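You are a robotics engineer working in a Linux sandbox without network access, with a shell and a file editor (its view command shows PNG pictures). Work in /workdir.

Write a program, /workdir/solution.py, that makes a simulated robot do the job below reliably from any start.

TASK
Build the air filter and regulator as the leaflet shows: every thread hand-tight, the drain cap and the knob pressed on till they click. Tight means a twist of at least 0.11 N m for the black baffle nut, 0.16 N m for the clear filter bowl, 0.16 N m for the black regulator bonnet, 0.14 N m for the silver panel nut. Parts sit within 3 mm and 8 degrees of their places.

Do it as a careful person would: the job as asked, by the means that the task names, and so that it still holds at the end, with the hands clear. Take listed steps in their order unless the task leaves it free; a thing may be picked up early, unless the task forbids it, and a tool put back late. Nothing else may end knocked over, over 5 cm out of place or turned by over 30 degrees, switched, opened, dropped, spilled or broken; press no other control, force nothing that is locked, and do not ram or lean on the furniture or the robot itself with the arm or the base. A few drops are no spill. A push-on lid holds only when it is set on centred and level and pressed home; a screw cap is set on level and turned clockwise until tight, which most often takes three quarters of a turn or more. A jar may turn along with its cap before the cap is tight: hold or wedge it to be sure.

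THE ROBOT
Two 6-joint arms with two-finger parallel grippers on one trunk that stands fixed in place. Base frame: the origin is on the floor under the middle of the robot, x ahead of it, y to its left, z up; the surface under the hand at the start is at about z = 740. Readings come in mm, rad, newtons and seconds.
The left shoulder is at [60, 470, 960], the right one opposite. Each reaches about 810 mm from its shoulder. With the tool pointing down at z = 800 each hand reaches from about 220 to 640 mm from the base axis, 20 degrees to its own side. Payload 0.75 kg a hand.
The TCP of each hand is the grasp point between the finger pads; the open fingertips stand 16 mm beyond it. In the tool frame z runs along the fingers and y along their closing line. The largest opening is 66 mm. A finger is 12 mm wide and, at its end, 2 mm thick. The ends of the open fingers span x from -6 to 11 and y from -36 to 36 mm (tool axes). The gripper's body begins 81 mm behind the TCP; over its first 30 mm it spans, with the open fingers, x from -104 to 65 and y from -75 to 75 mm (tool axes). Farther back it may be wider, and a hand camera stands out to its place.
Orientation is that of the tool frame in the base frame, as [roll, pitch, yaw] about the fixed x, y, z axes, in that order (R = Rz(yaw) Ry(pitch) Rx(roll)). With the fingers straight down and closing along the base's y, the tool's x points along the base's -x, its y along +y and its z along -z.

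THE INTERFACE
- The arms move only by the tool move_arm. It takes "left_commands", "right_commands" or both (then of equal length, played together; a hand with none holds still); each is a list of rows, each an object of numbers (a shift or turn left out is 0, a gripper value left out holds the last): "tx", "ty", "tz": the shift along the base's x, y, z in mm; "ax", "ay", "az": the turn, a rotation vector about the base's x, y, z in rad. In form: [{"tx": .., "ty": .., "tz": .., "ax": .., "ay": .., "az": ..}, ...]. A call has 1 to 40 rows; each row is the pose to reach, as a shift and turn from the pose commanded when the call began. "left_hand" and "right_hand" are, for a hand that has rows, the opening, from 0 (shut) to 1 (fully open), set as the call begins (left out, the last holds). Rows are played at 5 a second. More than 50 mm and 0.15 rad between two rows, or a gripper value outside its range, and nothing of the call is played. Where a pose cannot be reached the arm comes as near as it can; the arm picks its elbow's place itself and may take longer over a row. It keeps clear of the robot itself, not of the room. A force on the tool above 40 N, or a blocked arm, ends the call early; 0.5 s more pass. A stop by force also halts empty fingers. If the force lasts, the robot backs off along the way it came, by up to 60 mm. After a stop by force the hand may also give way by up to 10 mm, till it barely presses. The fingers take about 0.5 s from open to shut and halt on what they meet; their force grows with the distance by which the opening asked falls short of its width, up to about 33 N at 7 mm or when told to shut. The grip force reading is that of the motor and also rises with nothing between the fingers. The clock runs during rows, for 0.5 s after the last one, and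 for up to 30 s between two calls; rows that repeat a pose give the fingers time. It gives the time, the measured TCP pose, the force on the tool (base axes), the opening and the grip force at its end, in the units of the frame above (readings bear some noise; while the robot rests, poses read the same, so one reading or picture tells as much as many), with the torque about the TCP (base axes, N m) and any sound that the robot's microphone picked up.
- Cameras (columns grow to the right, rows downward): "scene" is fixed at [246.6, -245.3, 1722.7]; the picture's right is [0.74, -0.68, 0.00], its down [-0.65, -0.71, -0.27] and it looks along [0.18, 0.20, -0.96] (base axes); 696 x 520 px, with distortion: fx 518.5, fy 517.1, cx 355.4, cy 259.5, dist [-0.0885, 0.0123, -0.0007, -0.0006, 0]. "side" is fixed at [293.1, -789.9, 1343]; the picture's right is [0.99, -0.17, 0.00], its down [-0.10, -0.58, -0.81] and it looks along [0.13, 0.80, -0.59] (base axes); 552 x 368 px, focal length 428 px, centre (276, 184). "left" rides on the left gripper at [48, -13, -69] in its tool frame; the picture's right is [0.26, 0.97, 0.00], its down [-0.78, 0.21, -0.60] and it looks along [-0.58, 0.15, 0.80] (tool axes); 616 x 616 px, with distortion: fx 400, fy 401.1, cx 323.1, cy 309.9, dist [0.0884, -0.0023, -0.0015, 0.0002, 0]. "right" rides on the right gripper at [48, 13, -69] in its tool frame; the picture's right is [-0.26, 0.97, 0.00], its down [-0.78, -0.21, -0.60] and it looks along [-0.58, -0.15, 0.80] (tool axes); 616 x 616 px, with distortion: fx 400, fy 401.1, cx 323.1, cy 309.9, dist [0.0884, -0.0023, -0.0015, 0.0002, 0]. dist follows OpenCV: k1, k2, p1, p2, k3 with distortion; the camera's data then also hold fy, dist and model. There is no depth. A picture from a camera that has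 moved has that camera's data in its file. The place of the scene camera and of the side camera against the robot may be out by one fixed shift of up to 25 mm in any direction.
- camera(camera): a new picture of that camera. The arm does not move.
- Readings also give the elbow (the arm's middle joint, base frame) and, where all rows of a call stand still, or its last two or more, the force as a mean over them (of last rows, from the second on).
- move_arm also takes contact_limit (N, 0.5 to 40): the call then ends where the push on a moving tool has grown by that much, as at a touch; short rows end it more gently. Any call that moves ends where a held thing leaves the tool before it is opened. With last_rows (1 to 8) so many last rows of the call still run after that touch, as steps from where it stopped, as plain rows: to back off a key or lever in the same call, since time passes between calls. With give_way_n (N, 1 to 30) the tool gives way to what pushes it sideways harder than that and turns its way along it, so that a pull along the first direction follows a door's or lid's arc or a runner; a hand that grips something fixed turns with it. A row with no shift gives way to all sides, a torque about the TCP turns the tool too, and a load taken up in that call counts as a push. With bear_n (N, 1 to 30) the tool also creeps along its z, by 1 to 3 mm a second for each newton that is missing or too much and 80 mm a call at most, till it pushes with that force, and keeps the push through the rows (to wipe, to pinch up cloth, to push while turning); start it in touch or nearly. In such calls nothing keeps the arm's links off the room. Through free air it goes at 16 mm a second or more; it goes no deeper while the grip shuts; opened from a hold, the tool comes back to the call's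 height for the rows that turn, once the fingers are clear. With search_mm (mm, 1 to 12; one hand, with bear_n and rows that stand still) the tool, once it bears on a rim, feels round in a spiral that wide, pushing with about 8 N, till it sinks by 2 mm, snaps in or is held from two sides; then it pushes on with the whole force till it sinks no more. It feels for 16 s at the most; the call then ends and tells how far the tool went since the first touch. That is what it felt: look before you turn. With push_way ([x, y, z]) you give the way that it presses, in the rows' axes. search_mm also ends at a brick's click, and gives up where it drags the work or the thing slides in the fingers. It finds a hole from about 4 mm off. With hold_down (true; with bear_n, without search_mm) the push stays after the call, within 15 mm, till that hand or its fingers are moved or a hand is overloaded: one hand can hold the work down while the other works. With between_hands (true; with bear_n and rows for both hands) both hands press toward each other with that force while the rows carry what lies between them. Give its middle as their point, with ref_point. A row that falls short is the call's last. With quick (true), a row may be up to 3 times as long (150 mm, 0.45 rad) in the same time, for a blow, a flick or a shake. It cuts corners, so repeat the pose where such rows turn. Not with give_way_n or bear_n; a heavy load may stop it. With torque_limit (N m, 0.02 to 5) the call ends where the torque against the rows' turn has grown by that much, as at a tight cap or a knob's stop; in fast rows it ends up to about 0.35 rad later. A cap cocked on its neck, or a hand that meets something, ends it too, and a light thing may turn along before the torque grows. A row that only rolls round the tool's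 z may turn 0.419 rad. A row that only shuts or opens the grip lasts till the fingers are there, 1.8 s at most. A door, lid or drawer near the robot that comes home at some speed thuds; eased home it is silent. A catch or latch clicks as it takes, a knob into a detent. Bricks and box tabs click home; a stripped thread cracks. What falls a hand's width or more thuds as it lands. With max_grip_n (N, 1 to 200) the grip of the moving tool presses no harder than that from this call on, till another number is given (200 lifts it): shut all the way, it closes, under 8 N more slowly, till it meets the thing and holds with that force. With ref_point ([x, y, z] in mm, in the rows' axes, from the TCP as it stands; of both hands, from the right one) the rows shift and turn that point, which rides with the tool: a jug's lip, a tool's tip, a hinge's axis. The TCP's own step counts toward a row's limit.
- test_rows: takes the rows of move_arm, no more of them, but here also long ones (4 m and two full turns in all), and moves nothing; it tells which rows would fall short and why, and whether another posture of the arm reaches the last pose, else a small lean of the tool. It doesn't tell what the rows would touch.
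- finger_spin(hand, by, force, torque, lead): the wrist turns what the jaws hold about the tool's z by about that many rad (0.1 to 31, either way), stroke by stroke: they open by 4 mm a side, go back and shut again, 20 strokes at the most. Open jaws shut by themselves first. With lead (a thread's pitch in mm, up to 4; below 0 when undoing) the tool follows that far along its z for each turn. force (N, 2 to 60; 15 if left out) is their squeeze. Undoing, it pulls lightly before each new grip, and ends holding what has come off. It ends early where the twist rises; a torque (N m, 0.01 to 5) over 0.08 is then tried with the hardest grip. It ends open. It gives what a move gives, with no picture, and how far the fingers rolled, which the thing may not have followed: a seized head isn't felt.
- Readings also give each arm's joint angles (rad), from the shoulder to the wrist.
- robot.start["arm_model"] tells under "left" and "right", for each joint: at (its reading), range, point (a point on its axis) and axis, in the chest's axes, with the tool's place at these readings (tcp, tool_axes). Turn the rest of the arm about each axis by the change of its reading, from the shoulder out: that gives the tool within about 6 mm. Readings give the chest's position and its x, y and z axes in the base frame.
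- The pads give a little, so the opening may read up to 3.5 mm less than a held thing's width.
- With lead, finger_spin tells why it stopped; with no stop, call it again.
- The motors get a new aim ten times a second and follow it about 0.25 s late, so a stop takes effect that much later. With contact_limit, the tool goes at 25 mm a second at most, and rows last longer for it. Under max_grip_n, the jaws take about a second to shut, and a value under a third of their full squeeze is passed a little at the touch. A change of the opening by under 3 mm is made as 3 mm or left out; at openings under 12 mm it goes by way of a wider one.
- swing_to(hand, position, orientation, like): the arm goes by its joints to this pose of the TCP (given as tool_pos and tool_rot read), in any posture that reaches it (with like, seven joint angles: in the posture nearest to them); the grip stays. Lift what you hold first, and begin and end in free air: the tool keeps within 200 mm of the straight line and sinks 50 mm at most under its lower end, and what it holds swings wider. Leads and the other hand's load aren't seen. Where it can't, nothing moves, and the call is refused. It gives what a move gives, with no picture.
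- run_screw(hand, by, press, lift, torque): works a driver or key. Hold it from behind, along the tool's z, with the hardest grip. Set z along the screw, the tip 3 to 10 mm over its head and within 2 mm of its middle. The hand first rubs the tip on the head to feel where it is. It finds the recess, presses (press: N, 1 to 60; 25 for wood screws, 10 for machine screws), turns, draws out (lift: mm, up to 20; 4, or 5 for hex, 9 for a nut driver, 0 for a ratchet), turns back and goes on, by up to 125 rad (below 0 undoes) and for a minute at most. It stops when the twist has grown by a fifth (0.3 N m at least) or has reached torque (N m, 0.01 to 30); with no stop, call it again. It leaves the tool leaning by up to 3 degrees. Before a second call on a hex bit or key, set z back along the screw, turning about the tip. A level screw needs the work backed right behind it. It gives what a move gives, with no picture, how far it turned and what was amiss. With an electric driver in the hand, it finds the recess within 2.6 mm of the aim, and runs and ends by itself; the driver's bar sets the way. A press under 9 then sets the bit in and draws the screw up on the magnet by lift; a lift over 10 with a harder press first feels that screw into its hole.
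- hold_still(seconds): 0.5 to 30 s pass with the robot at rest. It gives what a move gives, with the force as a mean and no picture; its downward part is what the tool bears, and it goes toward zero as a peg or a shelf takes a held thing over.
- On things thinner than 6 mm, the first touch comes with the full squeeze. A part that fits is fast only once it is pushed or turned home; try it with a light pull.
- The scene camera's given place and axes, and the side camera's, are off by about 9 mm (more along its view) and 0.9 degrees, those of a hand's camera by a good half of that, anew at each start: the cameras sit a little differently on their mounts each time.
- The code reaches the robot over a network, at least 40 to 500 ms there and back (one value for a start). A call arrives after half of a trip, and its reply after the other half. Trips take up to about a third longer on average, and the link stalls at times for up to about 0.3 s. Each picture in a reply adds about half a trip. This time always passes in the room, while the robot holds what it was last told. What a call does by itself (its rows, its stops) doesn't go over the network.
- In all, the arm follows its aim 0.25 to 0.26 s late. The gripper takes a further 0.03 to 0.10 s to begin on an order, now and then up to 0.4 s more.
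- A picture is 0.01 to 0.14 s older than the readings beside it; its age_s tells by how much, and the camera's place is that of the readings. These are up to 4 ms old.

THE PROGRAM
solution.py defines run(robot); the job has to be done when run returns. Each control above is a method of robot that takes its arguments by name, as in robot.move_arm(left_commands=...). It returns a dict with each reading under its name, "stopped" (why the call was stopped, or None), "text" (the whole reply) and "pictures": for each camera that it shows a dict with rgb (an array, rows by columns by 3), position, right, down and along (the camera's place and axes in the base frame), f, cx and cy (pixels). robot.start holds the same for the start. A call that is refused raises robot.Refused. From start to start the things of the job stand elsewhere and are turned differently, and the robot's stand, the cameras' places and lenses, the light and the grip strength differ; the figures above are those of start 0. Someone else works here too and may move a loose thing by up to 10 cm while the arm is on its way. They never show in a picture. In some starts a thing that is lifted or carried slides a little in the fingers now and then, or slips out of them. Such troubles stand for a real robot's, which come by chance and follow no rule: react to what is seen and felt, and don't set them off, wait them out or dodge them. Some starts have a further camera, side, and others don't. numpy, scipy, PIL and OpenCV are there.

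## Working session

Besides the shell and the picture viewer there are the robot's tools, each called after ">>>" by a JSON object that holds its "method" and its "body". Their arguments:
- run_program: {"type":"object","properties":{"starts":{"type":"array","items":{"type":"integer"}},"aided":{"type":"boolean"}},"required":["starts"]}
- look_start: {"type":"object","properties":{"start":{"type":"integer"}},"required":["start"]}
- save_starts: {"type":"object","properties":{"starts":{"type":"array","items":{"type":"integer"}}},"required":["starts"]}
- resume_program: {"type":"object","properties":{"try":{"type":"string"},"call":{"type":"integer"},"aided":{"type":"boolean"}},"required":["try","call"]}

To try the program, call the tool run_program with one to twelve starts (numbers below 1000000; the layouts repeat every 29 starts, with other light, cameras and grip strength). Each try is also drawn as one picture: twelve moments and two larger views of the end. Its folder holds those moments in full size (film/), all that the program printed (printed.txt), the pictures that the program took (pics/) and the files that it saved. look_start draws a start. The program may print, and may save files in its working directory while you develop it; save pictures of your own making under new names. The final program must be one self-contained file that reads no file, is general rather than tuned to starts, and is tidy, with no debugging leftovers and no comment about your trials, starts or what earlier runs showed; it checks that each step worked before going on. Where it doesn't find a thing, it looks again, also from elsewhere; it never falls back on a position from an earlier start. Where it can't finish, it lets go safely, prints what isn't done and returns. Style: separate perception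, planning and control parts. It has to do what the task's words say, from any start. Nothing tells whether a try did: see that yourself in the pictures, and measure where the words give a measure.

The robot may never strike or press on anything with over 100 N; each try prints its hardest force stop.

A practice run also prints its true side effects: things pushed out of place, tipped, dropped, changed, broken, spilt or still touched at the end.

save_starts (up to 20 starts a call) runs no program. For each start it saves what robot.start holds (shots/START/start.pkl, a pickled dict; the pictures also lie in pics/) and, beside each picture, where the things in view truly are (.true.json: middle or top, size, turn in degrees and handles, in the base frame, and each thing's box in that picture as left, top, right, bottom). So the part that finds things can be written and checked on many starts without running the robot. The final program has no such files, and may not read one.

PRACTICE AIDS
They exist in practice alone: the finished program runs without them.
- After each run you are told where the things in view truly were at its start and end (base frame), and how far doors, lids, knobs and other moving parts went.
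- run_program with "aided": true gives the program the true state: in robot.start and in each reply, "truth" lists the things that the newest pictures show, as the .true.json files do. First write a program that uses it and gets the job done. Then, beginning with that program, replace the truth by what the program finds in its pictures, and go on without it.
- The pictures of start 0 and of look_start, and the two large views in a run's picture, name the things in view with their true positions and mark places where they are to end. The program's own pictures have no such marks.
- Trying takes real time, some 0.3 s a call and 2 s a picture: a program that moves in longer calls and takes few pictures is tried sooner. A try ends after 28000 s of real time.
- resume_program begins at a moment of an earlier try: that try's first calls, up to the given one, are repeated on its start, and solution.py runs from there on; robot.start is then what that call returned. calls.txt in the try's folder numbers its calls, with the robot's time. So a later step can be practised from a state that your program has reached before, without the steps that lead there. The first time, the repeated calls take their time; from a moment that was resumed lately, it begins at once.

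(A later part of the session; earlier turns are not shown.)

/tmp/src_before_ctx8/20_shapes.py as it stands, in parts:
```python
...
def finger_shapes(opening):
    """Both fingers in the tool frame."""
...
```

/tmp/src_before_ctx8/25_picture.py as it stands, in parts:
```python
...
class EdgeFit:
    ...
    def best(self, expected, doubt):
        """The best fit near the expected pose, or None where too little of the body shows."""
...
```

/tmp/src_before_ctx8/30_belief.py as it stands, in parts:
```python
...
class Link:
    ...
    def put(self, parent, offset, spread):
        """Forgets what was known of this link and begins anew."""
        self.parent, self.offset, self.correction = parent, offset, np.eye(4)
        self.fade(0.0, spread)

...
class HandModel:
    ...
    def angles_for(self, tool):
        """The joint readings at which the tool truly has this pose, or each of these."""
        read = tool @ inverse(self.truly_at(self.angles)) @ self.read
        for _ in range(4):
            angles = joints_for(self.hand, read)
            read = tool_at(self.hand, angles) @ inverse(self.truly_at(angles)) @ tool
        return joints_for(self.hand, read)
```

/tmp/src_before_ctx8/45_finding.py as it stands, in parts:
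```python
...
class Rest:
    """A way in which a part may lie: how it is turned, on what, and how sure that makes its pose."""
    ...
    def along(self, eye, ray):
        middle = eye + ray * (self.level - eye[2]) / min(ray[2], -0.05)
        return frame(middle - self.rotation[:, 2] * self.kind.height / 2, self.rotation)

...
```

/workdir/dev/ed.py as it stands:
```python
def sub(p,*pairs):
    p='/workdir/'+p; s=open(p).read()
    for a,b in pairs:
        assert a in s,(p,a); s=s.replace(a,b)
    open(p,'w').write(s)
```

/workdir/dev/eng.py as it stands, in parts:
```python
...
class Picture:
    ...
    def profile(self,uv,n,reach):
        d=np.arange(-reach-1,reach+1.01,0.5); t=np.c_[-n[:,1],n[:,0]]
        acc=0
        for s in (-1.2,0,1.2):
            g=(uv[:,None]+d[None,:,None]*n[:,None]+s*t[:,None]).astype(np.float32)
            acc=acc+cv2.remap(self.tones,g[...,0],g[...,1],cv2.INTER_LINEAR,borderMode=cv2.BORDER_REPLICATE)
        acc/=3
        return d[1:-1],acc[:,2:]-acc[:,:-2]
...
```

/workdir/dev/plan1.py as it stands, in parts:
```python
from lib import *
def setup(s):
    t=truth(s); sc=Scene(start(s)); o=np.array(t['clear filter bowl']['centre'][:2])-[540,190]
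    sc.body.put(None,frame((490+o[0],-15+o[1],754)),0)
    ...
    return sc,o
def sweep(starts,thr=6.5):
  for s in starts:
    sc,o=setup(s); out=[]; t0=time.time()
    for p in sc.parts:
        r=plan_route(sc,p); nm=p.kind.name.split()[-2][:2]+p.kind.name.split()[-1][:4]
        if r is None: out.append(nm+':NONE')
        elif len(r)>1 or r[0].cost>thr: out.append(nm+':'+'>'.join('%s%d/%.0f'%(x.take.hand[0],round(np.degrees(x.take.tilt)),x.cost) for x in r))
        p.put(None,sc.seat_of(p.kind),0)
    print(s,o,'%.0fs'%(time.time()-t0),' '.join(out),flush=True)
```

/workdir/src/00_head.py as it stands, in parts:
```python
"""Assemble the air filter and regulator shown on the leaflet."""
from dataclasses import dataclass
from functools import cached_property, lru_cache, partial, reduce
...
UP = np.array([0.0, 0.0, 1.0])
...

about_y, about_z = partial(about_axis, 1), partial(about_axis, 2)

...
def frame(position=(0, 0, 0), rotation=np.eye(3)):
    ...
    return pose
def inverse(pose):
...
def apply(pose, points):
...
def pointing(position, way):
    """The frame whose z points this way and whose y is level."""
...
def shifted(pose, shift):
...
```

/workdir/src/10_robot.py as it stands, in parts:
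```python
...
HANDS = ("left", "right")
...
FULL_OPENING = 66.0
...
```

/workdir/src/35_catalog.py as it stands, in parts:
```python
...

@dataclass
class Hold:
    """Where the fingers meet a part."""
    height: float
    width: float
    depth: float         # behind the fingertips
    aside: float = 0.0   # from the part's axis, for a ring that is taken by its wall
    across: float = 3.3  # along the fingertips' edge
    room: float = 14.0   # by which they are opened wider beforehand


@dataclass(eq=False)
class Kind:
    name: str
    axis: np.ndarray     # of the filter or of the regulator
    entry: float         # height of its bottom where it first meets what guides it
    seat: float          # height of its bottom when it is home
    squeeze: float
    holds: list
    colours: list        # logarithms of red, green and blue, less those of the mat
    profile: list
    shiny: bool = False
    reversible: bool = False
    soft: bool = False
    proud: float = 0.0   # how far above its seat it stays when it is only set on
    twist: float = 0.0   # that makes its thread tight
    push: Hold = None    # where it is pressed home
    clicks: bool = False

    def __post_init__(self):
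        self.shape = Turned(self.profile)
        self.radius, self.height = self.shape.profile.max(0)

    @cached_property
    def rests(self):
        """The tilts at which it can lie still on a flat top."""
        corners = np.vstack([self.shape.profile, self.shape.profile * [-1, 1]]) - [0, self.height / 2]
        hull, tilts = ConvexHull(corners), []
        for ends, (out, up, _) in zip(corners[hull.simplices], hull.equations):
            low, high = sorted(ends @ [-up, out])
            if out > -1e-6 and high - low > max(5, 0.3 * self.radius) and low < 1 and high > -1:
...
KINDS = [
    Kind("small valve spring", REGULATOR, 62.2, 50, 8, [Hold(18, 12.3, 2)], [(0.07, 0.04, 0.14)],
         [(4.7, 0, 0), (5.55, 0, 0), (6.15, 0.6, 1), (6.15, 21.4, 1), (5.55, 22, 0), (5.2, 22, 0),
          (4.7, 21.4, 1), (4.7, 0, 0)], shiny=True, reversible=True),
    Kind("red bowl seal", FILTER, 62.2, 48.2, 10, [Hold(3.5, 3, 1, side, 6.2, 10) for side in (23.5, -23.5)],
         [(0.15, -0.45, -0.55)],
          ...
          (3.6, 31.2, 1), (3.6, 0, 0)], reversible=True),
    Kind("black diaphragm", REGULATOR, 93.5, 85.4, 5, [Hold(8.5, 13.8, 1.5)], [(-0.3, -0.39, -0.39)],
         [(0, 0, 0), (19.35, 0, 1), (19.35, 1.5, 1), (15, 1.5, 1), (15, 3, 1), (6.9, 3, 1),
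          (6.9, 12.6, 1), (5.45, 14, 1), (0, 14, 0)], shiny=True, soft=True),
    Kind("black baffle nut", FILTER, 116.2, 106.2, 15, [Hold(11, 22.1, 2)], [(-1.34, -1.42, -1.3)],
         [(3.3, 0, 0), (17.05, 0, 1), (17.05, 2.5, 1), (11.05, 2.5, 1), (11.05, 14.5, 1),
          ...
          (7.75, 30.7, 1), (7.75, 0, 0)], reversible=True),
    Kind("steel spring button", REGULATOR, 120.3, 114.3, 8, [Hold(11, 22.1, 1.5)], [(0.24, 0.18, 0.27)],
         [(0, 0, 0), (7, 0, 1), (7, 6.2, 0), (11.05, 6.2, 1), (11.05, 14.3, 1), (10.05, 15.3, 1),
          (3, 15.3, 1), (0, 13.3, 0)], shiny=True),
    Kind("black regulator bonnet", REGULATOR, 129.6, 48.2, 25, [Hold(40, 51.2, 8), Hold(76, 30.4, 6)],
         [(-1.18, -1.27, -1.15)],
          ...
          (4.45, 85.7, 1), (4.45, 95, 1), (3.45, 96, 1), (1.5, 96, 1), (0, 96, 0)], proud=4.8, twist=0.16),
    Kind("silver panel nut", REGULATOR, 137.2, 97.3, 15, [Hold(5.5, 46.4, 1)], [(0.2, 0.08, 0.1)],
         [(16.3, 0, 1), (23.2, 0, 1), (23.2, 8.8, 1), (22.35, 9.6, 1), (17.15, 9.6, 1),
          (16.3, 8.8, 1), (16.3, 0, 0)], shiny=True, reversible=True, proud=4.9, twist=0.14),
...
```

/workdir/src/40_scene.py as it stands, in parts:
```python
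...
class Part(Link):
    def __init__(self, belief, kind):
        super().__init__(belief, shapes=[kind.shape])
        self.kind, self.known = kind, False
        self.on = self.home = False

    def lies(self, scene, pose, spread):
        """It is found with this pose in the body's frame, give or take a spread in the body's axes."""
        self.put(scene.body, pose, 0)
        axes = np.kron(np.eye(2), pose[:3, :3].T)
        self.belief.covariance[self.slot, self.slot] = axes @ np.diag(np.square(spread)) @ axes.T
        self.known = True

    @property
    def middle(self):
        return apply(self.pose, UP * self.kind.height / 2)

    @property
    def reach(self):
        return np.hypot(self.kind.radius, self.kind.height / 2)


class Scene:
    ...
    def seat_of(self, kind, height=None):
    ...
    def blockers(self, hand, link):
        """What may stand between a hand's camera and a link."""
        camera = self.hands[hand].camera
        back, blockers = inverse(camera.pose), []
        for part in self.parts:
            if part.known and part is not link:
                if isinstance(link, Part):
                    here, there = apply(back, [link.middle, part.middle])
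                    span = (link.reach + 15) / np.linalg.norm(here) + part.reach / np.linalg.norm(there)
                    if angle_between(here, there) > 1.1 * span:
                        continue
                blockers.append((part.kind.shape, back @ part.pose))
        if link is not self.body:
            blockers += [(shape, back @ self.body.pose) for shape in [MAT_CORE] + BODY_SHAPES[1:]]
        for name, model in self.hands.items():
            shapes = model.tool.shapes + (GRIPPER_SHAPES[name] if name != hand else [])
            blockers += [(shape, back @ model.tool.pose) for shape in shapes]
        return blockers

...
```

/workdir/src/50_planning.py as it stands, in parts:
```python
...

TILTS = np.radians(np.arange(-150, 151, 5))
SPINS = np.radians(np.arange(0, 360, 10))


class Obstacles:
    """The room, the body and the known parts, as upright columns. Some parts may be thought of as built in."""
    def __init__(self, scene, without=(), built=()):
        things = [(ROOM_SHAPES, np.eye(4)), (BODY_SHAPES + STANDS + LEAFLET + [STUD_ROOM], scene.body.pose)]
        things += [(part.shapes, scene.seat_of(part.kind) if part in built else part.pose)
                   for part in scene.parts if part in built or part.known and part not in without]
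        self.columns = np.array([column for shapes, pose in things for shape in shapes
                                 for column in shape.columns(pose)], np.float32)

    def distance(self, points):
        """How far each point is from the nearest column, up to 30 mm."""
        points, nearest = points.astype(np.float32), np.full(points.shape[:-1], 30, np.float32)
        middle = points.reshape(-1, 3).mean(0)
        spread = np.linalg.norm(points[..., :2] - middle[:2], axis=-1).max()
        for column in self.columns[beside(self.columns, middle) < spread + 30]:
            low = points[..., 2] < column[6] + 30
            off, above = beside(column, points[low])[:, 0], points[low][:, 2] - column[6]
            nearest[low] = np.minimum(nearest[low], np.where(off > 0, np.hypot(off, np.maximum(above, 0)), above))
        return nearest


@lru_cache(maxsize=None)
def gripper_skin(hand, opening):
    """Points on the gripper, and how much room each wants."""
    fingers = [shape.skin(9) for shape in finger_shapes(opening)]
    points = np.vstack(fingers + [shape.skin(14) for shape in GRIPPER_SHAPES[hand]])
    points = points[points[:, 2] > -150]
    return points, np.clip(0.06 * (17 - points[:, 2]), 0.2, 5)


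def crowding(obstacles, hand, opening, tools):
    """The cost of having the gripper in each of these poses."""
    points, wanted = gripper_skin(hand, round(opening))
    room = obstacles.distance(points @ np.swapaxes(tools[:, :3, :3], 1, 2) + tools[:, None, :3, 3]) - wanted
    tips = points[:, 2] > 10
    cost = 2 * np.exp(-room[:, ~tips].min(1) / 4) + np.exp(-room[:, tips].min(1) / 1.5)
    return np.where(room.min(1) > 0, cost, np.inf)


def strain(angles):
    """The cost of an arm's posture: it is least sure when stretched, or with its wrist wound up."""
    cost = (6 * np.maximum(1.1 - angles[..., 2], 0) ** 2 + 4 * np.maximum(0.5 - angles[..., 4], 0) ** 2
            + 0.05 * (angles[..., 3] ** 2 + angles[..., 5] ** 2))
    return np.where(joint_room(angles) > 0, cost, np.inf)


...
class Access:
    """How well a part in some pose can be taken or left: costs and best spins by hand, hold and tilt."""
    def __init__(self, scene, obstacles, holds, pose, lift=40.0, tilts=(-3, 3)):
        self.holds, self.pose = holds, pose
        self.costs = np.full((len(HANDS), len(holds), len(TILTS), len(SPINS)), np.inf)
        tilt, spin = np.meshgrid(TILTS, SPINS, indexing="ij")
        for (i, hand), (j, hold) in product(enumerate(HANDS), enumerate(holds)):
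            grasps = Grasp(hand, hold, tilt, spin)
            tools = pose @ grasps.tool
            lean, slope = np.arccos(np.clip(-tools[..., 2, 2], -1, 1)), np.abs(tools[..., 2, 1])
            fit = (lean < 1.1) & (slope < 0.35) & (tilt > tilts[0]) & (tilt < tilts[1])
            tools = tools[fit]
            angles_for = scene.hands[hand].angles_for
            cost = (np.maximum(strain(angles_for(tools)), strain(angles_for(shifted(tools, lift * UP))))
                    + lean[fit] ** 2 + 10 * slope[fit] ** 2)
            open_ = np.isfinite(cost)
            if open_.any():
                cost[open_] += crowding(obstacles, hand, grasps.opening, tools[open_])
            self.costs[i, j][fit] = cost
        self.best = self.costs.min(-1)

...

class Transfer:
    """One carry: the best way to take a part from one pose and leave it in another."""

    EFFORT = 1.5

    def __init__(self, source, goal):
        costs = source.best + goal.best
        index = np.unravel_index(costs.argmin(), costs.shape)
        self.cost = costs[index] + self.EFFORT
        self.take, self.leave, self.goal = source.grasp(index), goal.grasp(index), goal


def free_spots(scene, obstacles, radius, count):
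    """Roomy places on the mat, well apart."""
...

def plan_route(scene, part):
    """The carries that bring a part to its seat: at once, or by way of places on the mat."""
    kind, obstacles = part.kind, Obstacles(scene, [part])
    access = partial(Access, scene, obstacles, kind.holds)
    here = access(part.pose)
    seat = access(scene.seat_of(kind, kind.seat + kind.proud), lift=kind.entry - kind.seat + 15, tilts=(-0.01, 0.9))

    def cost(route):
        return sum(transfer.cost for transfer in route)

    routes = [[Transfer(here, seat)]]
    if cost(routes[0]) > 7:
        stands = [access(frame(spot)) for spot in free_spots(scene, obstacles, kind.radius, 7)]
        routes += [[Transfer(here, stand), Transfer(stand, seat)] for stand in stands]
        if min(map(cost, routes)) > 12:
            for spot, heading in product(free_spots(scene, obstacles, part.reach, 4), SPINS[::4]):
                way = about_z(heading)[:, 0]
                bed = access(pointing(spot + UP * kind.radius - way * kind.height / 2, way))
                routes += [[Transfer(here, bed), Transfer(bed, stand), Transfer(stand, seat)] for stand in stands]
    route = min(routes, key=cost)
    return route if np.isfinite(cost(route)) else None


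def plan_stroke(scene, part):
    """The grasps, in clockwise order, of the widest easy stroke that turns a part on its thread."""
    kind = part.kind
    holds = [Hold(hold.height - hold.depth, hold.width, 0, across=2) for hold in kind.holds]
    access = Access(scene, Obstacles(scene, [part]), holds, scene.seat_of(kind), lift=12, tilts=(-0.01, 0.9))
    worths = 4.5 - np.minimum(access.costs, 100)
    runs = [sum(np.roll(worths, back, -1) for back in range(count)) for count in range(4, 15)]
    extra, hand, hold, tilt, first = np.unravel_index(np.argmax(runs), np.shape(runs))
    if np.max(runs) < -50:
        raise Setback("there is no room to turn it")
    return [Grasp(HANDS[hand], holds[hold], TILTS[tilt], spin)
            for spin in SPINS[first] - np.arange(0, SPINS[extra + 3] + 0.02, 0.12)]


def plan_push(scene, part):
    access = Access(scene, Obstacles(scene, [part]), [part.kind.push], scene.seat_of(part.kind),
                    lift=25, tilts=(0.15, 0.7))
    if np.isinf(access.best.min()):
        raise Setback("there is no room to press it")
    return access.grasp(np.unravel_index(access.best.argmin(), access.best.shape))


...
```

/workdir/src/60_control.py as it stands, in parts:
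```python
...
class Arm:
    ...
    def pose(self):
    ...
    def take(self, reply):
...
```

```bash
cd /workdir; cat > /tmp/e.py <<'EOF'
exec(open('dev/ed.py').read())
s=open('src/50_planning.py').read()
a=s.index('def plan_route'); b=s.index('def plan_stroke')
s=s[:a]+'''def cost_of(route):
    return sum(transfer.cost for transfer in route)


def best_route(scene, part, near, far, direct=True):
    """The carries that bring a part to its seat: at once, or by way of places on the mat.
    The near obstacles count where it lies now, and the far ones elsewhere."""
    kind = part.kind
    here, access = Access(scene, near, kind.holds, part.pose), partial(Access, scene, far, kind.holds)
    seat = access(scene.seat_of(kind, kind.seat + kind.proud), lift=kind.entry - kind.seat + 15, tilts=(-0.3, 0.9))
    routes = [[Transfer(here, seat)]]
    if not direct:
        routes[0][0].cost = np.inf
    if cost_of(routes[0]) > 7 and np.isfinite(here.best.min()):
        stands = [access(frame(spot)) for spot in free_spots(scene, far, kind.radius, 7)]
        routes += [[Transfer(here, stand), Transfer(stand, seat)] for stand in stands]
        if min(map(cost_of, routes)) > 12 + here.best.min():
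            for spot, heading in product(free_spots(scene, far, part.reach, 3), np.arange(8) * np.pi / 4):
                way = about_z(heading) @ about_y(min(kind.rests, key=lambda tilt: abs(tilt - np.pi / 2)))[:, 2]
                bed = access(Rest(kind, pointing(spot, way)[:3, :3], spot[2], ()).along(spot + UP, -UP))
                routes += [[Transfer(here, bed), Transfer(bed, stand), Transfer(stand, seat)] for stand in stands]
    return min(routes, key=cost_of)


def plan_route(scene, part, direct=True):
    obstacles = Obstacles(scene, [part])
    route = best_route(scene, part, obstacles, obstacles, direct)
    return route if np.isfinite(cost_of(route)) else []


def plan_clearing(scene, part):
    """The carries, if any, that take a part from where the growing assembly would come to bar it."""
    before = scene.parts[:scene.parts.index(part)]
    now, later = Obstacles(scene, [part]), Obstacles(scene, [part, *before], before)
    if Access(scene, later, part.kind.holds, part.pose).best.min() < 3 and part.pose[2, 2] > 0.9:
        return []
    route = best_route(scene, part, now, Obstacles(scene, [part], before), direct=False)
    return route[:-1] if cost_of(route) + 1 < cost_of(best_route(scene, part, later, later)) else []


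'''+s[b:]
open('src/50_planning.py','w').write(s)
sub('src/50_planning.py',
("""Some parts may be thought of as built in.\"\"\"""","""Parts may be thought away, or built in.\"\"\""""),
("""        things += [(part.shapes, scene.seat_of(part.kind) if part in built else part.pose)
                   for part in scene.parts if part in built or part.known and part not in without]
""","""        things += [(part.shapes, part.pose) for part in scene.parts if part.known and part not in without]
        things += [(part.shapes, scene.seat_of(part.kind)) for part in built]
"""),
("np.arange(-150, 151, 5)","np.arange(-150, 151, 2.5)"),
("np.arange(0, 360, 10))\n\n\nclass","np.arange(0, 360, 5))\n\n\nclass"),
("(slope < 0.35)","(slope < 0.6)"),
("""for count in range(4, 15)]
    extra, hand, hold, tilt, first = np.unravel_index(np.argmax(runs), np.shape(runs))""","""for count in range(7, 28)]
    extra, hand, hold, tilt, first = np.unravel_index(np.argmax(runs), np.shape(runs))"""),
("SPINS[extra + 3] + 0.02","SPINS[extra + 6] + 0.02"),
)
EOF
python3 /tmp/e.py; cat > dev/plan2.py <<'EOF'
exec(open('dev/plan1.py').read())
def show(r): return '>'.join('%s%d/%.0f'%(x.take.hand[0],round(np.degrees(x.take.tilt)),x.cost) for x in r)
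def sweep2(starts,thr=7):
  for s in starts:
    sc,o=setup(s); out=[]; t0=time.time(); nm=lambda p:p.kind.name.split()[-2][:2]+p.kind.name.split()[-1][:4]
    for p in sc.parts:
        r=plan_clearing(sc,p)
        if r: out.append('['+nm(p)+':'+show(r)+']'); p.put(None,r[-1].goal.pose,0)
    t1=time.time()
    for p in sc.parts:
        r=plan_route(sc,p)
        if not r: out.append(nm(p)+':NONE')
        elif len(r)>1 or r[0].cost>thr: out.append(nm(p)+':'+show(r))
        p.put(None,sc.seat_of(p.kind),0)
    print(s,o,'%.0f+%.0fs'%(t1-t0,time.time()-t1),' '.join(out),flush=True)
EOF
(echo "exec(open('dev/plan2.py').read()); sweep2([0,5,9])" | timeout 550 python3 - > /tmp/p1.txt 2>&1 &) ; echo "exec(open('dev/plan2.py').read()); sweep2([16,27,22])" | timeout 550 python3 - ; sleep 5; cat /tmp/p1.txt
```

```text
16 [  50. -100.] 166+76s bldiap:NONE rebonn:r112/2>r-48/3>r15/2
27 [50.  0.] 42+23s maspri:NONE
22 [  0. -50.] 85+27s banut:NONE
0 [  0. -50.] 66+29s 
5 [50.  0.] 43+22s panut:NONE
9 [0. 0.] 152+60s [maspri:r-35/5] spbutt:NONE
```

```bash
cd /workdir; cat > /tmp/e.py <<'EOF'
exec(open('dev/ed.py').read())
s=open('src/50_planning.py').read()
a=s.index('def crowding'); b=s.index('def strain')
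s=s[:a]+'''def crowding(obstacles, hand, opening, tools):
    """The cost of having the gripper in each of these poses."""
    def room(points, tools):
        return obstacles.distance(points @ np.swapaxes(tools[:, :3, :3], 1, 2) + tools[:, None, :3, 3])

    points, wanted = gripper_skin(hand, round(opening))
    cost, tips = np.full(len(tools), np.inf), points[:, 2] > 10
    hopeful = (room(points[::17], tools) > wanted[::17]).all(1)
    spare = room(points, tools[hopeful]) - wanted
    cost[hopeful] = np.where(spare.min(1) > 0, 2 * np.exp(-spare[:, ~tips].min(1) / 4)
                             + np.exp(-spare[:, tips].min(1) / 1.5), np.inf)
    return cost


'''+s[b:]
a=s.index('@dataclass\nclass Grasp'); b=s.index('class Transfer')
s=s[:a]+'''@dataclass
class Grasp:
    """The tool leans from the part's axis by the tilt, toward the spin. With a cant, the closing
    line is not square to the axis, and the part swings round as the fingers shut."""
    hand: str
    hold: Hold
    tilt: float
    spin: float
    cant: float = 0.0

    @property
    def opening(self):
        return min(self.hold.width + self.hold.room, FULL_OPENING)

    @property
    def pinch(self):
        """The point of the part's axis at the height of the hold, in the tool's frame."""
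        return np.array([self.hold.across, self.hold.aside, 17 - self.hold.depth])

    @property
    def tool(self):
        """In the part's frame."""
        return (frame(UP * self.hold.height, about_z(self.spin))
                @ frame((0, -self.hold.aside, 0), about_x(self.cant) @ about_y(np.pi - self.tilt))
                @ frame(-self.pinch * [1, 0, 1]))


class Access:
    """How well a part in some pose can be taken or left: costs by hand, hold, tilt and manner."""

    def __init__(self, scene, obstacles, holds, pose, lift=40.0, tilts=(-3, 3), manners=PLAIN_MANNERS):
        self.holds, self.pose, self.manners = holds, pose, manners
        self.costs = np.full((len(HANDS), len(holds), len(TILTS), len(manners)), np.inf)
        spin, nod, cant = np.broadcast_to(manners.T[:, None], (3, *self.costs.shape[2:]))
        tilt = TILTS[:, None] + nod
        for (i, hand), (j, hold) in product(enumerate(HANDS), enumerate(holds)):
            grasps = Grasp(hand, hold, tilt, spin, cant)
            tools = pose @ grasps.tool
            lean, slope = np.arccos(np.clip(-tools[..., 2, 2], -1, 1)), np.abs(tools[..., 2, 1])
            cost = lean ** 2 + 10 * slope ** 2 + 10 * cant ** 2 + hold.dislike
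            fit = ((lean < 1.1) & (slope < 0.6) & (tilt > tilts[0]) & (tilt < tilts[1])
                   & (np.abs(cant) * hold.width < 7))
            for rise in (0, lift):
                cost[fit] += strain(scene.hands[hand].angles_for(shifted(tools[fit], rise * UP))) / 2
                fit &= np.isfinite(cost)
            self.costs[i, j][fit] = cost[fit] + crowding(obstacles, hand, grasps.opening, tools[fit])
        self.best = self.costs.min(-1)

    def grasp(self, index):
        hand, hold, tilt = index
        spin, nod, cant = self.manners[self.costs[index].argmin()]
        return Grasp(HANDS[hand], self.holds[hold], TILTS[tilt] + nod, spin, cant)


def access_where_it_lies(scene, obstacles, part):
    access = partial(Access, scene, obstacles, part.kind.holds, part.pose)
    plain = access()
    return plain if plain.best.min() < 3.5 else access(manners=ALL_MANNERS)


'''+s[b:]
a=s.index('def best_route'); b=s.index('def plan_stroke')
s=s[:a]+'''def best_route(scene, kind, here, obstacles, direct):
    """The carries that bring a part to its seat: at once, or by way of places on the mat."""
    access, least = partial(Access, scene, obstacles, kind.holds), here.best.min()
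    if np.isinf(least):
        return []
    seat = access(scene.seat_of(kind, kind.seat + kind.proud), lift=kind.entry - kind.seat + 15, tilts=(-0.3, 0.9))
    routes = [[Transfer(here, seat)]] if direct else []
    if not routes or cost_of(routes[0]) > 5 + least:
        stands = [access(frame(spot)) for spot in free_spots(scene, obstacles, kind.radius, 5)]
        routes += [[Transfer(here, stand), Transfer(stand, seat)] for stand in stands]
        if min(map(cost_of, routes), default=np.inf) > 11 + least:
            side = min(kind.rests, key=lambda tilt: abs(tilt - np.pi / 2))
            for spot, heading in product(free_spots(scene, obstacles, kind.reach, 3), np.arange(8) * np.pi / 4):
                bed = access(Rest(kind, about_z(heading) @ about_y(side), spot[2], ()).along(spot + UP, -UP))
                routes += [[Transfer(here, bed), Transfer(bed, stand), Transfer(stand, seat)] for stand in stands]
    return min((route for route in routes if np.isfinite(cost_of(route))), key=cost_of, default=[])


def plan_route(scene, part, direct=True):
    obstacles = Obstacles(scene, [part])
    return best_route(scene, part.kind, access_where_it_lies(scene, obstacles, part), obstacles, direct)


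def plan_clearing(scene, part):
    """The carries, if any, that take a part from where the growing assembly would come to bar it."""
    before = scene.parts[:scene.parts.index(part)]
    later = Access(scene, Obstacles(scene, [part, *before], before), part.kind.holds, part.pose).best.min()
    if later < 3.5:
        return []
    here = access_where_it_lies(scene, Obstacles(scene, [part]), part)
    if here.best.min() > later - 0.5:
        return []
    return best_route(scene, part.kind, here, Obstacles(scene, [part], before), direct=False)[:-1]


'''+s[b:]
open('src/50_planning.py','w').write(s)
sub('src/50_planning.py',
("np.arange(-150, 151, 2.5)","np.arange(-180, 180, 5)"),
("SPINS = np.radians(np.arange(0, 360, 5))\n","""SPINS = np.radians(np.arange(0, 360, 10))
PLAIN_MANNERS = np.array([(spin, 0, 0) for spin in SPINS])  # spin, further tilt and cant
ALL_MANNERS = np.radians(list(product(range(0, 360, 5), (0, 2.5), (0, -12, 12, -24, 24))))
"""),
("""for count in range(7, 28)]
    extra""","""for count in range(4, 15)]
    extra"""),
("SPINS[extra + 6] + 0.02","SPINS[extra + 3] + 0.02"),
("""        middle = points.reshape(-1, 3).mean(0)
        spread = np.linalg.norm(points[..., :2] - middle[:2], axis=-1).max()
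""","""        middle = points.reshape(-1, 3).sum(0) / max(nearest.size, 1)
        spread = np.linalg.norm(points[..., :2] - middle[:2], axis=-1).max(initial=0)
"""),
("for hold in kind.holds]\n    access = Access(scene, Obstacles(scene, [part]), holds","for hold in kind.holds if not hold.aside]\n    access = Access(scene, Obstacles(scene, [part]), holds"),
)
sub('src/00_head.py',("about_y, about_z = partial(about_axis, 1), partial(about_axis, 2)","about_x, about_y, about_z = (partial(about_axis, axis) for axis in range(3))"))
sub('src/35_catalog.py',
("    room: float = 14.0   # by which they are opened wider beforehand\n","    room: float = 14.0   # by which they are opened wider beforehand\n    dislike: float = 0.0\n"),
("        self.radius, self.height = self.shape.profile.max(0)\n","        self.radius, self.height = self.shape.profile.max(0)\n        self.reach = np.hypot(self.radius, self.height / 2)\n"),
("[Hold(5.5, 46.4, 1)], [(0.2, 0.08, 0.1)],","\n         [Hold(5.5, 46.4, 1)] + [Hold(6, 6.9, 1, side, 6.2, 10, 4) for side in (19.75, -19.75)], [(0.2, 0.08, 0.1)],"),
("97.3, 15, \n","97.3, 15,\n"),
("[Hold(8.5, 13.8, 1.5)]","[Hold(8.5, 13.8, 1.5), Hold(10, 13.8, 1, 0, 5, 8, 1)]"),
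)
sub('src/40_scene.py',('''
    @property
    def reach(self):
        return np.hypot(self.kind.radius, self.kind.height / 2)
''',''),("link.reach","link.kind.reach"),("part.reach","part.kind.reach"))
EOF
python3 /tmp/e.py; sed -i 's/def show(r).*/def show(r): return ">".join("%s%d%s%s\/%.0f"%(x.take.hand[0],round(np.degrees(x.take.tilt)),"c%d"%round(np.degrees(x.take.cant)) if x.take.cant else "","w" if x.take.hold.dislike else "",x.cost) for x in r)/' dev/plan2.py
(echo "exec(open('dev/plan2.py').read()); sweep2([0,5,9])" | timeout 550 python3 - > /tmp/p1.txt 2>&1 &) ; echo "exec(open('dev/plan2.py').read()); sweep2([16,27,22])" | timeout 550 python3 - ; sleep 25; cat /tmp/p1.txt
```

```text
16 [  50. -100.] 8+17s [bldiap:r-27c-24w/11] rebonn:r115/2>r40/3>r15/2
27 [50.  0.] 5+8s maspri:NONE
22 [  0. -50.] 8+9s [banut:r58c12/5]
0 [  0. -50.] 6+9s 
5 [50.  0.] 5+7s panut:NONE
9 [0. 0.] 8+14s [maspri:r-35/5] spbutt:NONE
```

```bash
cd /workdir; (echo "exec(open('dev/plan2.py').read()); sweep2([s for s in range(29) if s not in (0,5,9,16,22,27)])" | timeout 1500 python3 - > /tmp/p1.txt 2>&1 &) ; cat > /tmp/a.py <<'EOF'
exec(open('dev/plan2.py').read())
def rep(A,n=4):
    c=A.costs; idx=np.argsort(c,axis=None)[:400]; seen=set()
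    for k in idx:
        i=np.unravel_index(k,c.shape)
        if not np.isfinite(c[i]) or i[:3] in seen: continue
        seen.add(i[:3]); print('   ',HANDS[i[0]],i[1],np.degrees(TILTS[i[2]]).round(),np.degrees(A.manners[i[3]]),c[i].round(1))
        if len(seen)>=n: break
for s,k in ((5,12),(9,9),(27,8)):
    sc,o=setup(s); p=sc.parts[k]; print(s,p.kind.name,apply(inverse(sc.body.pose),p.middle),p.pose[:3,2],np.degrees(p.kind.rests))
    print('  near',[(q.kind.name,np.round(q.middle-p.middle).tolist(),q.pose[:3,2].round(1).tolist()) for q in sc.parts if q is not p and np.linalg.norm(q.middle-p.middle)<90])
    A=access_where_it_lies(sc,Obstacles(sc,[p]),p); rep(A); print('  tilts',np.degrees(TILTS[np.isfinite(A.best).any((0,1))]))
    A=access_where_it_lies(sc,Obstacles(sc,sc.parts),p); print('  no parts'); rep(A,2)
EOF
python3 - < /tmp/a.py
```

```text
5 silver panel nut [91. -3.  3.] [0. 0. 1.] [ 0. 90.]
  near []
  tilts []
  no parts
9 steel spring button [ 146. -310.   -7.] [-0.  0. -1.] [  0.    56.85  90.   180.  ]
  near []
    right 0 -170.0 [100.   0.   0.] 0.7
    right 0 -165.0 [100.   0.   0.] 0.8
    right 0 -160.0 [100.   0.   0.] 1.0
    right 0 170.0 [250.   0.   0.] 1.0
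  tilts [-170. -165. -160. -155. -150.  160.  165.  170.]
  no parts
    right 0 -170.0 [100.   0.   0.] 0.7
    right 0 -165.0 [100.   0.   0.] 0.8
27 green main spring [-102. -359.   -3.] [-1.   -0.02  0.  ] [ 0. 90.]
  near [('white valve seat', [-43.0, 74.0, 12.0], [0.0, 0.0, 1.0]), ('black regulator bonnet', [29.0, -18.0, 15.0], [1.0, 0.2, 0.0])]
  tilts []
  no parts
    right 0 -90.0 [180.   0.   0.] 0.1
    right 0 -95.0 [180.   0.   0.] 0.2
```

```bash
cd /workdir; cat > /tmp/a.py <<'EOF'
exec(open('dev/plan2.py').read())
sc,o=setup(5); p=sc.parts[12]; ob=Obstacles(sc,[p])
spin,tilt,cant=[g.ravel() for g in np.meshgrid(np.radians(np.arange(0,360,5)),np.radians(np.arange(-60,61,2.5)),np.radians(np.arange(-48,49,4)))]
for hand in HANDS:
  for hold in (Hold(7,6.9,1,19.75,6.2,10),Hold(7,6.9,1,-19.75,6.2,10),Hold(7,6.9,1,19.75,2,10),Hold(7,6.9,1,-19.75,2,10)):
    g=Grasp(hand,hold,tilt,spin,cant); T=p.pose@g.tool; st=strain(sc.hands[hand].angles_for(T)); ok=np.flatnonzero(np.isfinite(st)&(T[:,2,2]<-0.45))
    pts,w=gripper_skin(hand,17); far=pts[:,2]<0; pts,w=pts[far][::3],w[far][::3]
    room=(ob.distance(pts@np.swapaxes(T[ok,:3,:3],1,2)+T[ok,None,:3,3])-w); m=room.min(1)
    print(hand,hold.aside,hold.across,len(ok),[(np.degrees([spin[ok[i]],tilt[ok[i]],cant[ok[i]]]).round().tolist(),round(float(m[i]),1),pts[room[i].argmin()].round().tolist(),round(float(st[ok[i]]),1)) for i in np.argsort(-m)[:2]])
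EOF
python3 - < /tmp/a.py; cat /tmp/p1.txt
```

```text
left 19.75 6.2 762 [([165.0, -40.0, 44.0], -12.9, [-100.0, -23.0, -100.0], 1.0), ([160.0, -45.0, 24.0], -15.9, [-22.0, 14.0, -75.0], 1.2)]
left -19.75 6.2 760 [([5.0, 30.0, -40.0], -19.9, [59.0, -3.0, -75.0], 0.8), ([0.0, 35.0, -36.0], -24.4, [59.0, -3.0, -75.0], 0.8)]
left 19.75 2 756 [([165.0, -42.0, 28.0], -9.5, [-22.0, -14.0, -75.0], 1.2), ([165.0, -42.0, 32.0], -12.1, [-22.0, -14.0, -75.0], 1.1)]
left -19.75 2 753 [([0.0, 32.0, -36.0], -22.9, [59.0, -3.0, -75.0], 0.9), ([0.0, 28.0, -48.0], -23.4, [59.0, -3.0, -75.0], 0.7)]
right 19.75 6.2 4249 [([355.0, 20.0, 36.0], 3.4, [24.0, -19.0, -68.0], 1.0), ([345.0, 10.0, 40.0], 3.4, [24.0, -19.0, -68.0], 1.1)]
right -19.75 6.2 4253 [([195.0, -30.0, -24.0], 1.2, [-30.0, -16.0, -58.0], 1.5), ([190.0, -28.0, -32.0], 1.0, [-30.0, 23.0, -58.0], 1.2)]
right 19.75 2 4241 [([355.0, 18.0, 36.0], 3.1, [24.0, -19.0, -68.0], 1.2), ([355.0, 20.0, 32.0], 2.4, [23.0, -34.0, -67.0], 1.3)]
right -19.75 2 4247 [([190.0, -28.0, -32.0], 4.8, [-30.0, 23.0, -58.0], 1.3), ([185.0, -22.0, -40.0], 4.4, [-30.0, 23.0, -58.0], 1.3)]
1 [ 0. 50.] 5+7s 
2 [ 0. 50.] 6+9s vaspri:NONE
```

```bash
cd /workdir; pkill -f "python3 -" ; cat > /tmp/e.py <<'EOF'
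exec(open('dev/ed.py').read())
sub('src/50_planning.py',
("(0, -12, 12, -24, 24)","range(-36, 37, 12)"),
('''class Access:
    """How well a part in some pose can be taken or left: costs by hand, hold, tilt and manner."""

    def __init__(self, scene, obstacles, holds, pose, lift=40.0, tilts=(-3, 3), manners=PLAIN_MANNERS):
''','''@lru_cache(maxsize=None)
def clear_tilts(kind, hold):
    """At which tilts the fingers, shut on a hold, meet the part nowhere else."""
    skin = np.vstack([blade.skin(3) for blade in finger_shapes(hold.width)[::2]])
    profile, clear = np.vstack([kind.shape.profile, kind.shape.profile[:1]]).astype(np.float32), []
    for tilt in TILTS:
        x, y, z = apply(Grasp(None, hold, tilt, 0).tool, skin).T
        near = np.c_[np.hypot(x, y), z][(np.hypot(x, y) < kind.radius) & (z > 0) & (z < kind.height)]
        clear.append(all(cv2.pointPolygonTest(profile, point, True) < 0.7 for point in near))
    return np.array(clear)


class Access:
    """How well a part in some pose can be taken or left: costs by hand, hold, tilt and manner."""

    def __init__(self, scene, obstacles, kind, pose, holds=None, lift=40.0, tilts=(-3, 3), manners=PLAIN_MANNERS):
        holds = holds or kind.holds
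'''),
("& (np.abs(cant) * hold.width < 7))","& (np.abs(cant) * hold.width < 7) & clear_tilts(kind, hold)[:, None])"),
("partial(Access, scene, obstacles, part.kind.holds, part.pose)","partial(Access, scene, obstacles, part.kind, part.pose)"),
("partial(Access, scene, obstacles, kind.holds)","partial(Access, scene, obstacles, kind)"),
("before), part.kind.holds, part.pose)","before), part.kind, part.pose)"),
("Obstacles(scene, [part]), holds, scene.seat_of(kind), lift=12","Obstacles(scene, [part]), kind, scene.seat_of(kind), holds, lift=12"),
("""Obstacles(scene, [part]), [part.kind.push], scene.seat_of(part.kind),
                    lift""","""Obstacles(scene, [part]), part.kind, scene.seat_of(part.kind), [part.kind.push],
                    lift"""),
)
sub('src/35_catalog.py',("@dataclass\nclass Hold","@dataclass(frozen=True)\nclass Hold"),
("[Hold(11, 22.1, 1.5)]","[Hold(11, 22.1, 1.5), Hold(2.5, 14, 1, dislike=1)]"),
("Hold(6, 6.9, 1, side, 6.2, 10, 4)","Hold(5.5, 6.9, 1, side, 6.2, 7, 4)"))
EOF
python3 /tmp/e.py; cat > /tmp/a.py <<'EOF'
exec(open('dev/plan2.py').read())
for k in KINDS:
    for h in k.holds+([k.push] if k.push else []):
        c=clear_tilts(k,h); d=np.degrees(TILTS).round(); e=np.flatnonzero(np.diff(np.r_[0,c,0])); print(k.name.split()[-1],h.height,[(int(d[a]),int(d[b-1])) for a,b in e.reshape(-1,2)],end='; ')
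print()
sc,o=setup(2); p=sc.parts[0]; print(p.kind.name,apply(inverse(sc.body.pose),p.middle),p.pose[:3,2])
print('  near',[(q.kind.name,np.round(q.middle-p.middle).tolist(),q.pose[:3,2].round(1).tolist()) for q in sc.parts if q is not p and np.linalg.norm(q.middle-p.middle)<90])
A=access_where_it_lies(sc,Obstacles(sc,[p]),p); print('  tilts',np.degrees(TILTS[np.isfinite(A.best).any((0,1))]),A.best.min())
EOF
python3 - < /tmp/a.py
```

```text
spring 18 [(-180, 175)]; seal 3.5 [(-150, -125), (-85, -85), (15, 65), (100, 105)]; seal 3.5 [(-150, -125), (-85, -85), (15, 65), (100, 105)]; seal 5.2 [(-5, 85)]; poppet 13 [(-180, 175)]; vane 6.5 [(-180, 175)]; seat 12 [(-180, 175)]; element 17 [(-180, 175)]; diaphragm 8.5 [(-70, 90), (160, 165)]; diaphragm 10 [(-70, 105)]; nut 11 [(-165, -165), (-125, -125), (-115, -110), (-85, 100), (110, 110), (140, 145), (170, 170)]; spring 20 [(-180, 175)]; button 11 [(-180, 175)]; button 2.5 [(-180, -100), (140, 175)]; bonnet 40 [(-180, 175)]; bonnet 76 [(-115, 130)]; bowl 58 [(-180, 175)]; nut 5.5 [(-180, 175)]; nut 5.5 [(40, 45)]; nut 5.5 [(40, 45)]; guard 54 [(-180, 175)]; knob 17 [(-180, 175)]; knob 31 [(-5, 80)]; cap 8 [(-180, 175)]; cap 15 [(-5, 80)]; 
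small valve spring [-206. -199.   -8.] [0.02 1.   0.  ]
  near []
  tilts [] inf
```

```bash
cd /workdir; cat > /tmp/e.py <<'EOF'
exec(open('dev/ed.py').read())
s=open('src/50_planning.py').read()
a=s.index('@lru_cache(maxsize=None)\ndef clear_tilts'); b=s.index('class Access')
s=s[:a]+s[b:]
a=s.index('def access_where_it_lies'); b=s.index('class Transfer')
s=s[:a]+'''def access_where_it_lies(scene, obstacles, part):
    """In plain ways if they are easy, else in all ways, and if need be with a snug hold."""
    holds = part.kind.holds
    snug = [replace(hold, depth=1, room=5, dislike=hold.dislike + 1.5) for hold in holds]
    tried = []
    for options in ((holds, PLAIN_MANNERS), (holds, ALL_MANNERS), (snug, ALL_MANNERS)):
        tried.append(Access(scene, obstacles, part.pose, *options))
        if tried[-1].best.min() < 3.5:
            break
    return min(tried, key=lambda access: access.best.min())


'''+s[b:]
open('src/50_planning.py','w').write(s)
sub('src/50_planning.py',
("""kind, pose, holds=None, lift=40.0, tilts=(-3, 3), manners=PLAIN_MANNERS):
        holds = holds or kind.holds
""","""pose, holds, manners=PLAIN_MANNERS, lift=40.0, tilts=(-4, 4)):
"""),
("& clear_tilts(kind, hold)[:, None])","& (np.abs(tilt) >= hold.tilts[0]) & (np.abs(tilt) < hold.tilts[1]))"),
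("partial(Access, scene, obstacles, kind), here","partial(Access, scene, obstacles, holds=kind.holds), here"),
("before), part.kind, part.pose)","before), part.pose, part.kind.holds)"),
("Obstacles(scene, [part]), kind, scene.seat_of(kind), holds, lift=12","Obstacles(scene, [part]), scene.seat_of(kind), holds, lift=12"),
("part.kind, scene.seat_of(part.kind), [part.kind.push]","scene.seat_of(part.kind), [part.kind.push]"),
)
sub('src/00_head.py',("import dataclass","import dataclass, replace"))
sub('src/35_catalog.py',("    dislike: float = 0.0\n","    tilts: tuple = (0, 4)  # of the tool, at which the fingers clear the rest of the part\n    dislike: float = 0.0\n"),
("Hold(2.5, 14, 1, dislike=1)","Hold(2.5, 14, 1, tilts=(2.0, 4), dislike=1)"),
("Hold(5.5, 6.9, 1, side, 6.2, 7, 4)","Hold(5.5, 6.9, 1, side, 6.2, 7, dislike=4)"),
("[Hold(8.5, 13.8, 1.5), Hold(10, 13.8, 1, 0, 5, 8, 1)]","\n         [Hold(8.5, 13.8, 1.5, tilts=(0, 1.3)), Hold(10, 13.8, 1, 0, 5, 8, (0, 1.3), 1)]"),
("85.4, 5, \n","85.4, 5,\n"),
("[Hold(11, 22.1, 2)]","[Hold(11, 22.1, 2, tilts=(0, 1.65))]"),
("Hold(76, 30.4, 6)","Hold(76, 30.4, 6, tilts=(0, 2.0))"))
EOF
python3 /tmp/e.py; (echo "exec(open('dev/plan2.py').read()); sweep2([2,5,9,16,22]+list(range(1,14,1)))" | sed 's/list(range(1,14,1))/[1,3,4,6,7,8,10,11,12]/' | timeout 1500 python3 - > /tmp/p1.txt 2>&1 &) ; echo "exec(open('dev/plan2.py').read()); sweep2([13,14,15,17,18,19,20,21,23,24,25,26,28])" | timeout 560 python3 - ; sleep 15; cat /tmp/p1.txt
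```

```text
13 [0. 0.] 5+8s 
14 [ 0. 50.] 6+9s 
15 [0. 0.] 6+14s brpopp:r-50/5>r15/2 rebonn:r60/4>r20/2
17 [50.  0.] 5+8s 
18 [  0. -50.] 6+10s 
19 [0. 0.] 13+9s rebonn:NONE
20 [  0. -50.] 4+12s brpopp:r-50/5>r5/2 bldiap:l30/3>r5/2
21 [50.  0.] 6+8s 
23 [  0. -50.] 7+8s [banut:r45/7]
24 [  0. -50.] 13+26s panut:r12c12w/11>r10/2
25 [50.  0.] 8+17s panut:r40w/13>r25/2
26 [  0. -50.] 14+9s [panut:r50/5]
28 [ 0. 50.] 8+18s panut:l55w/13>r25/2
2 [ 0. 50.] 11+9s [vaspri:r58w/6]
5 [50.  0.] 6+9s panut:NONE
9 [0. 0.] 8+14s [maspri:r-35/5] spbutt:r-135w/5>l-50/3>r15/2
16 [  50. -100.] 9+15s [bldiap:r-27c-24w/11] rebonn:r115/2>r40/3>r15/2
22 [  0. -50.] 8+9s [banut:r58c12/5]
1 [ 0. 50.] 4+7s 
3 [   0. -100.] 5+8s 
4 [-50.   0.] 5+9s 
6 [50. 50.] 4+17s rebonn:r100/2>l-50/3>r35/2
7 [0. 0.] 5+19s rebonn:r90/2>l-50/3>r20/2
8 [   0. -100.] 6+9s 
10 [  50. -100.] 11+10s [bldiap:r-30/6] rebonn:r-60/6>r15/2
11 [0. 0.] 20+9s [panut:r-27/5]
12 [0. 0.] 6+9s 
```

```bash
cd /workdir; cat > dev/plan3.py <<'EOF'
exec(open('dev/plan2.py').read())
def rep(A,n=3):
    c=A.costs; idx=np.argsort(c,axis=None)[:4000]; seen=set(); out=[]
    for k in idx:
        i=np.unravel_index(k,c.shape)
        if not np.isfinite(c[i]) or i[:2] in seen: continue
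        seen.add(i[:2]); out.append('%s h%d room%d t%d %s %.1f'%(HANDS[i[0]],i[1],A.holds[i[1]].room,np.degrees(TILTS[i[2]]).round(),np.degrees(A.manners[i[3]]).round().tolist(),c[i]))
        if len(seen)>=n: break
    print('   ',' | '.join(out))
def case(s,k):
    sc,o=setup(s); p=sc.parts[k]; print(s,p.kind.name,p.middle,apply(inverse(sc.body.pose),p.middle),p.pose[:3,2],[(q.kind.name,np.round(q.middle-p.middle).tolist()) for q in sc.parts if q is not p and np.linalg.norm(q.middle-p.middle)<90])
    A=access_where_it_lies(sc,Obstacles(sc,[p]),p); rep(A); print('    tilts',np.degrees(TILTS[np.isfinite(A.best).any((0,1))]).round())
    b=sc.parts[:k]; A=access_where_it_lies(sc,Obstacles(sc,[p]+b,b),p); rep(A)
    return sc,p
EOF
echo "exec(open('dev/plan3.py').read()); [case(*a) for a in ((19,10),(24,12),(25,12),(28,12))]" | python3 -
```

```text
19 black regulator bonnet [606.  -5. 767.] [116.  10.  13.] [ 0.97 -0.24  0.02] []
    left h0 room5 t115 [325.0, 2.0, 0.0] 7.5
    tilts [-120. -115.  115.]
    
24 silver panel nut [ 604. -124.  754.] [114. -59.   0.] [-0.29  0.26  0.92] []
    right h1 room7 t30 [285.0, 2.0, 12.0] 5.2 | right h2 room7 t-40 [115.0, 0.0, -12.0] 5.3
    tilts [-65. -60. -55. -50. -45. -40. -35. -30. -25. -20. -15. -10.  -5.   0.   5.  10.  15.  20.  25.  30.  35.  40.  45.  50.  55.  60.  65.  70.]
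    right h1 room7 t45 [295.0, 0.0, 12.0] 5.3 | right h2 room7 t-45 [115.0, 2.0, -12.0] 5.3
25 silver panel nut [ 674. -108.  745.] [134. -93.  -9.] [0. 0. 1.] []
    right h2 room7 t40 [230.0, 0.0, 0.0] 6.6
    tilts [40.]
    right h2 room7 t40 [230.0, 0.0, 0.0] 6.6
28 silver panel nut [611.  32. 752.] [121.  -3.  -2.] [ 0.18 -0.25  0.95] []
    left h2 room7 t55 [10.0, 2.0, 0.0] 5.5 | left h1 room7 t-60 [185.0, 0.0, 12.0] 6.3
    tilts [-65. -60. -55. -50. -40. -25.  25.  30.  35.  40.  45.  50.  55.  60.  65.  70.  75.]
    left h2 room7 t55 [10.0, 0.0, 0.0] 5.6 | left h1 room7 t-50 [190.0, 0.0, 0.0] 6.4
```

```bash
cd /workdir; cat >> dev/plan3.py <<'EOF'
def why(s,k,hold,hand='right',cants=(0,),n=4):
    sc,o=setup(s); p=sc.parts[k]; ob=Obstacles(sc,[p])
    spin,tilt,cant=[g.ravel() for g in np.meshgrid(np.radians(np.arange(0,360,5)),np.radians(np.arange(-130,131,2.5)),np.radians(cants))]
    g=Grasp(hand,hold,tilt,spin,cant); T=p.pose@g.tool; m=T[:,2,2]<-0.45; m&=np.abs(T[:,2,1])<.6; ok=np.flatnonzero(m)
    st=strain(sc.hands[hand].angles_for(T[ok])); ok=ok[np.isfinite(st)]
    pts,w=gripper_skin(hand,round(g.opening))
    room=(ob.distance(pts@np.swapaxes(T[ok,:3,:3],1,2)+T[ok,None,:3,3])-w); m=room.min(1)
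    print(s,hand,len(ok))
    for i in np.argsort(-m)[:n]: print('   ',np.degrees([spin[ok[i]],tilt[ok[i]],cant[ok[i]]]).round().tolist(),round(float(m[i]),1),pts[room[i].argmin()].round().tolist(),apply(inverse(sc.body.pose)@T[ok[i]],pts[room[i].argmin()]).round().tolist())
EOF
echo "exec(open('dev/plan3.py').read()); why(25,12,KINDS[12].holds[0]); why(5,12,KINDS[12].holds[1],cants=(24,36)); why(5,12,KINDS[12].holds[2],cants=(-24,-36))" | python3 -
```

```text
25 right 180
    [225.0, 42.0, 0.0] -1.0 [10.0, 31.0, 1.0] [101.0, -81.0, -2.0]
    [220.0, 38.0, 0.0] -1.2 [24.0, 75.0, -75.0] [31.0, -82.0, 51.0]
    [225.0, 40.0, 0.0] -1.3 [54.0, 3.0, -69.0] [66.0, -157.0, 24.0]
    [225.0, 45.0, 0.0] -1.7 [10.0, 31.0, 1.0] [101.0, -82.0, -3.0]
5 right 599
    [340.0, 10.0, 36.0] -4.9 [23.0, -33.0, -67.0] [30.0, -79.0, 48.0]
    [345.0, 15.0, 36.0] -5.3 [54.0, 3.0, -69.0] [10.0, -42.0, 62.0]
    [350.0, 18.0, 36.0] -7.8 [54.0, 3.0, -69.0] [11.0, -46.0, 59.0]
    [350.0, 20.0, 36.0] -10.3 [54.0, 3.0, -69.0] [9.0, -44.0, 57.0]
5 right 599
    [195.0, -30.0, -24.0] -2.6 [-3.0, 9.0, 17.0] [91.0, -30.0, -4.0]
    [185.0, -22.0, -36.0] -2.8 [-3.0, 9.0, 17.0] [85.0, -28.0, -5.0]
    [195.0, -32.0, -24.0] -3.7 [-30.0, -15.0, -58.0] [29.0, -44.0, 49.0]
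    [190.0, -30.0, -24.0] -3.8 [-30.0, 15.0, -58.0] [33.0, -66.0, 40.0]
```

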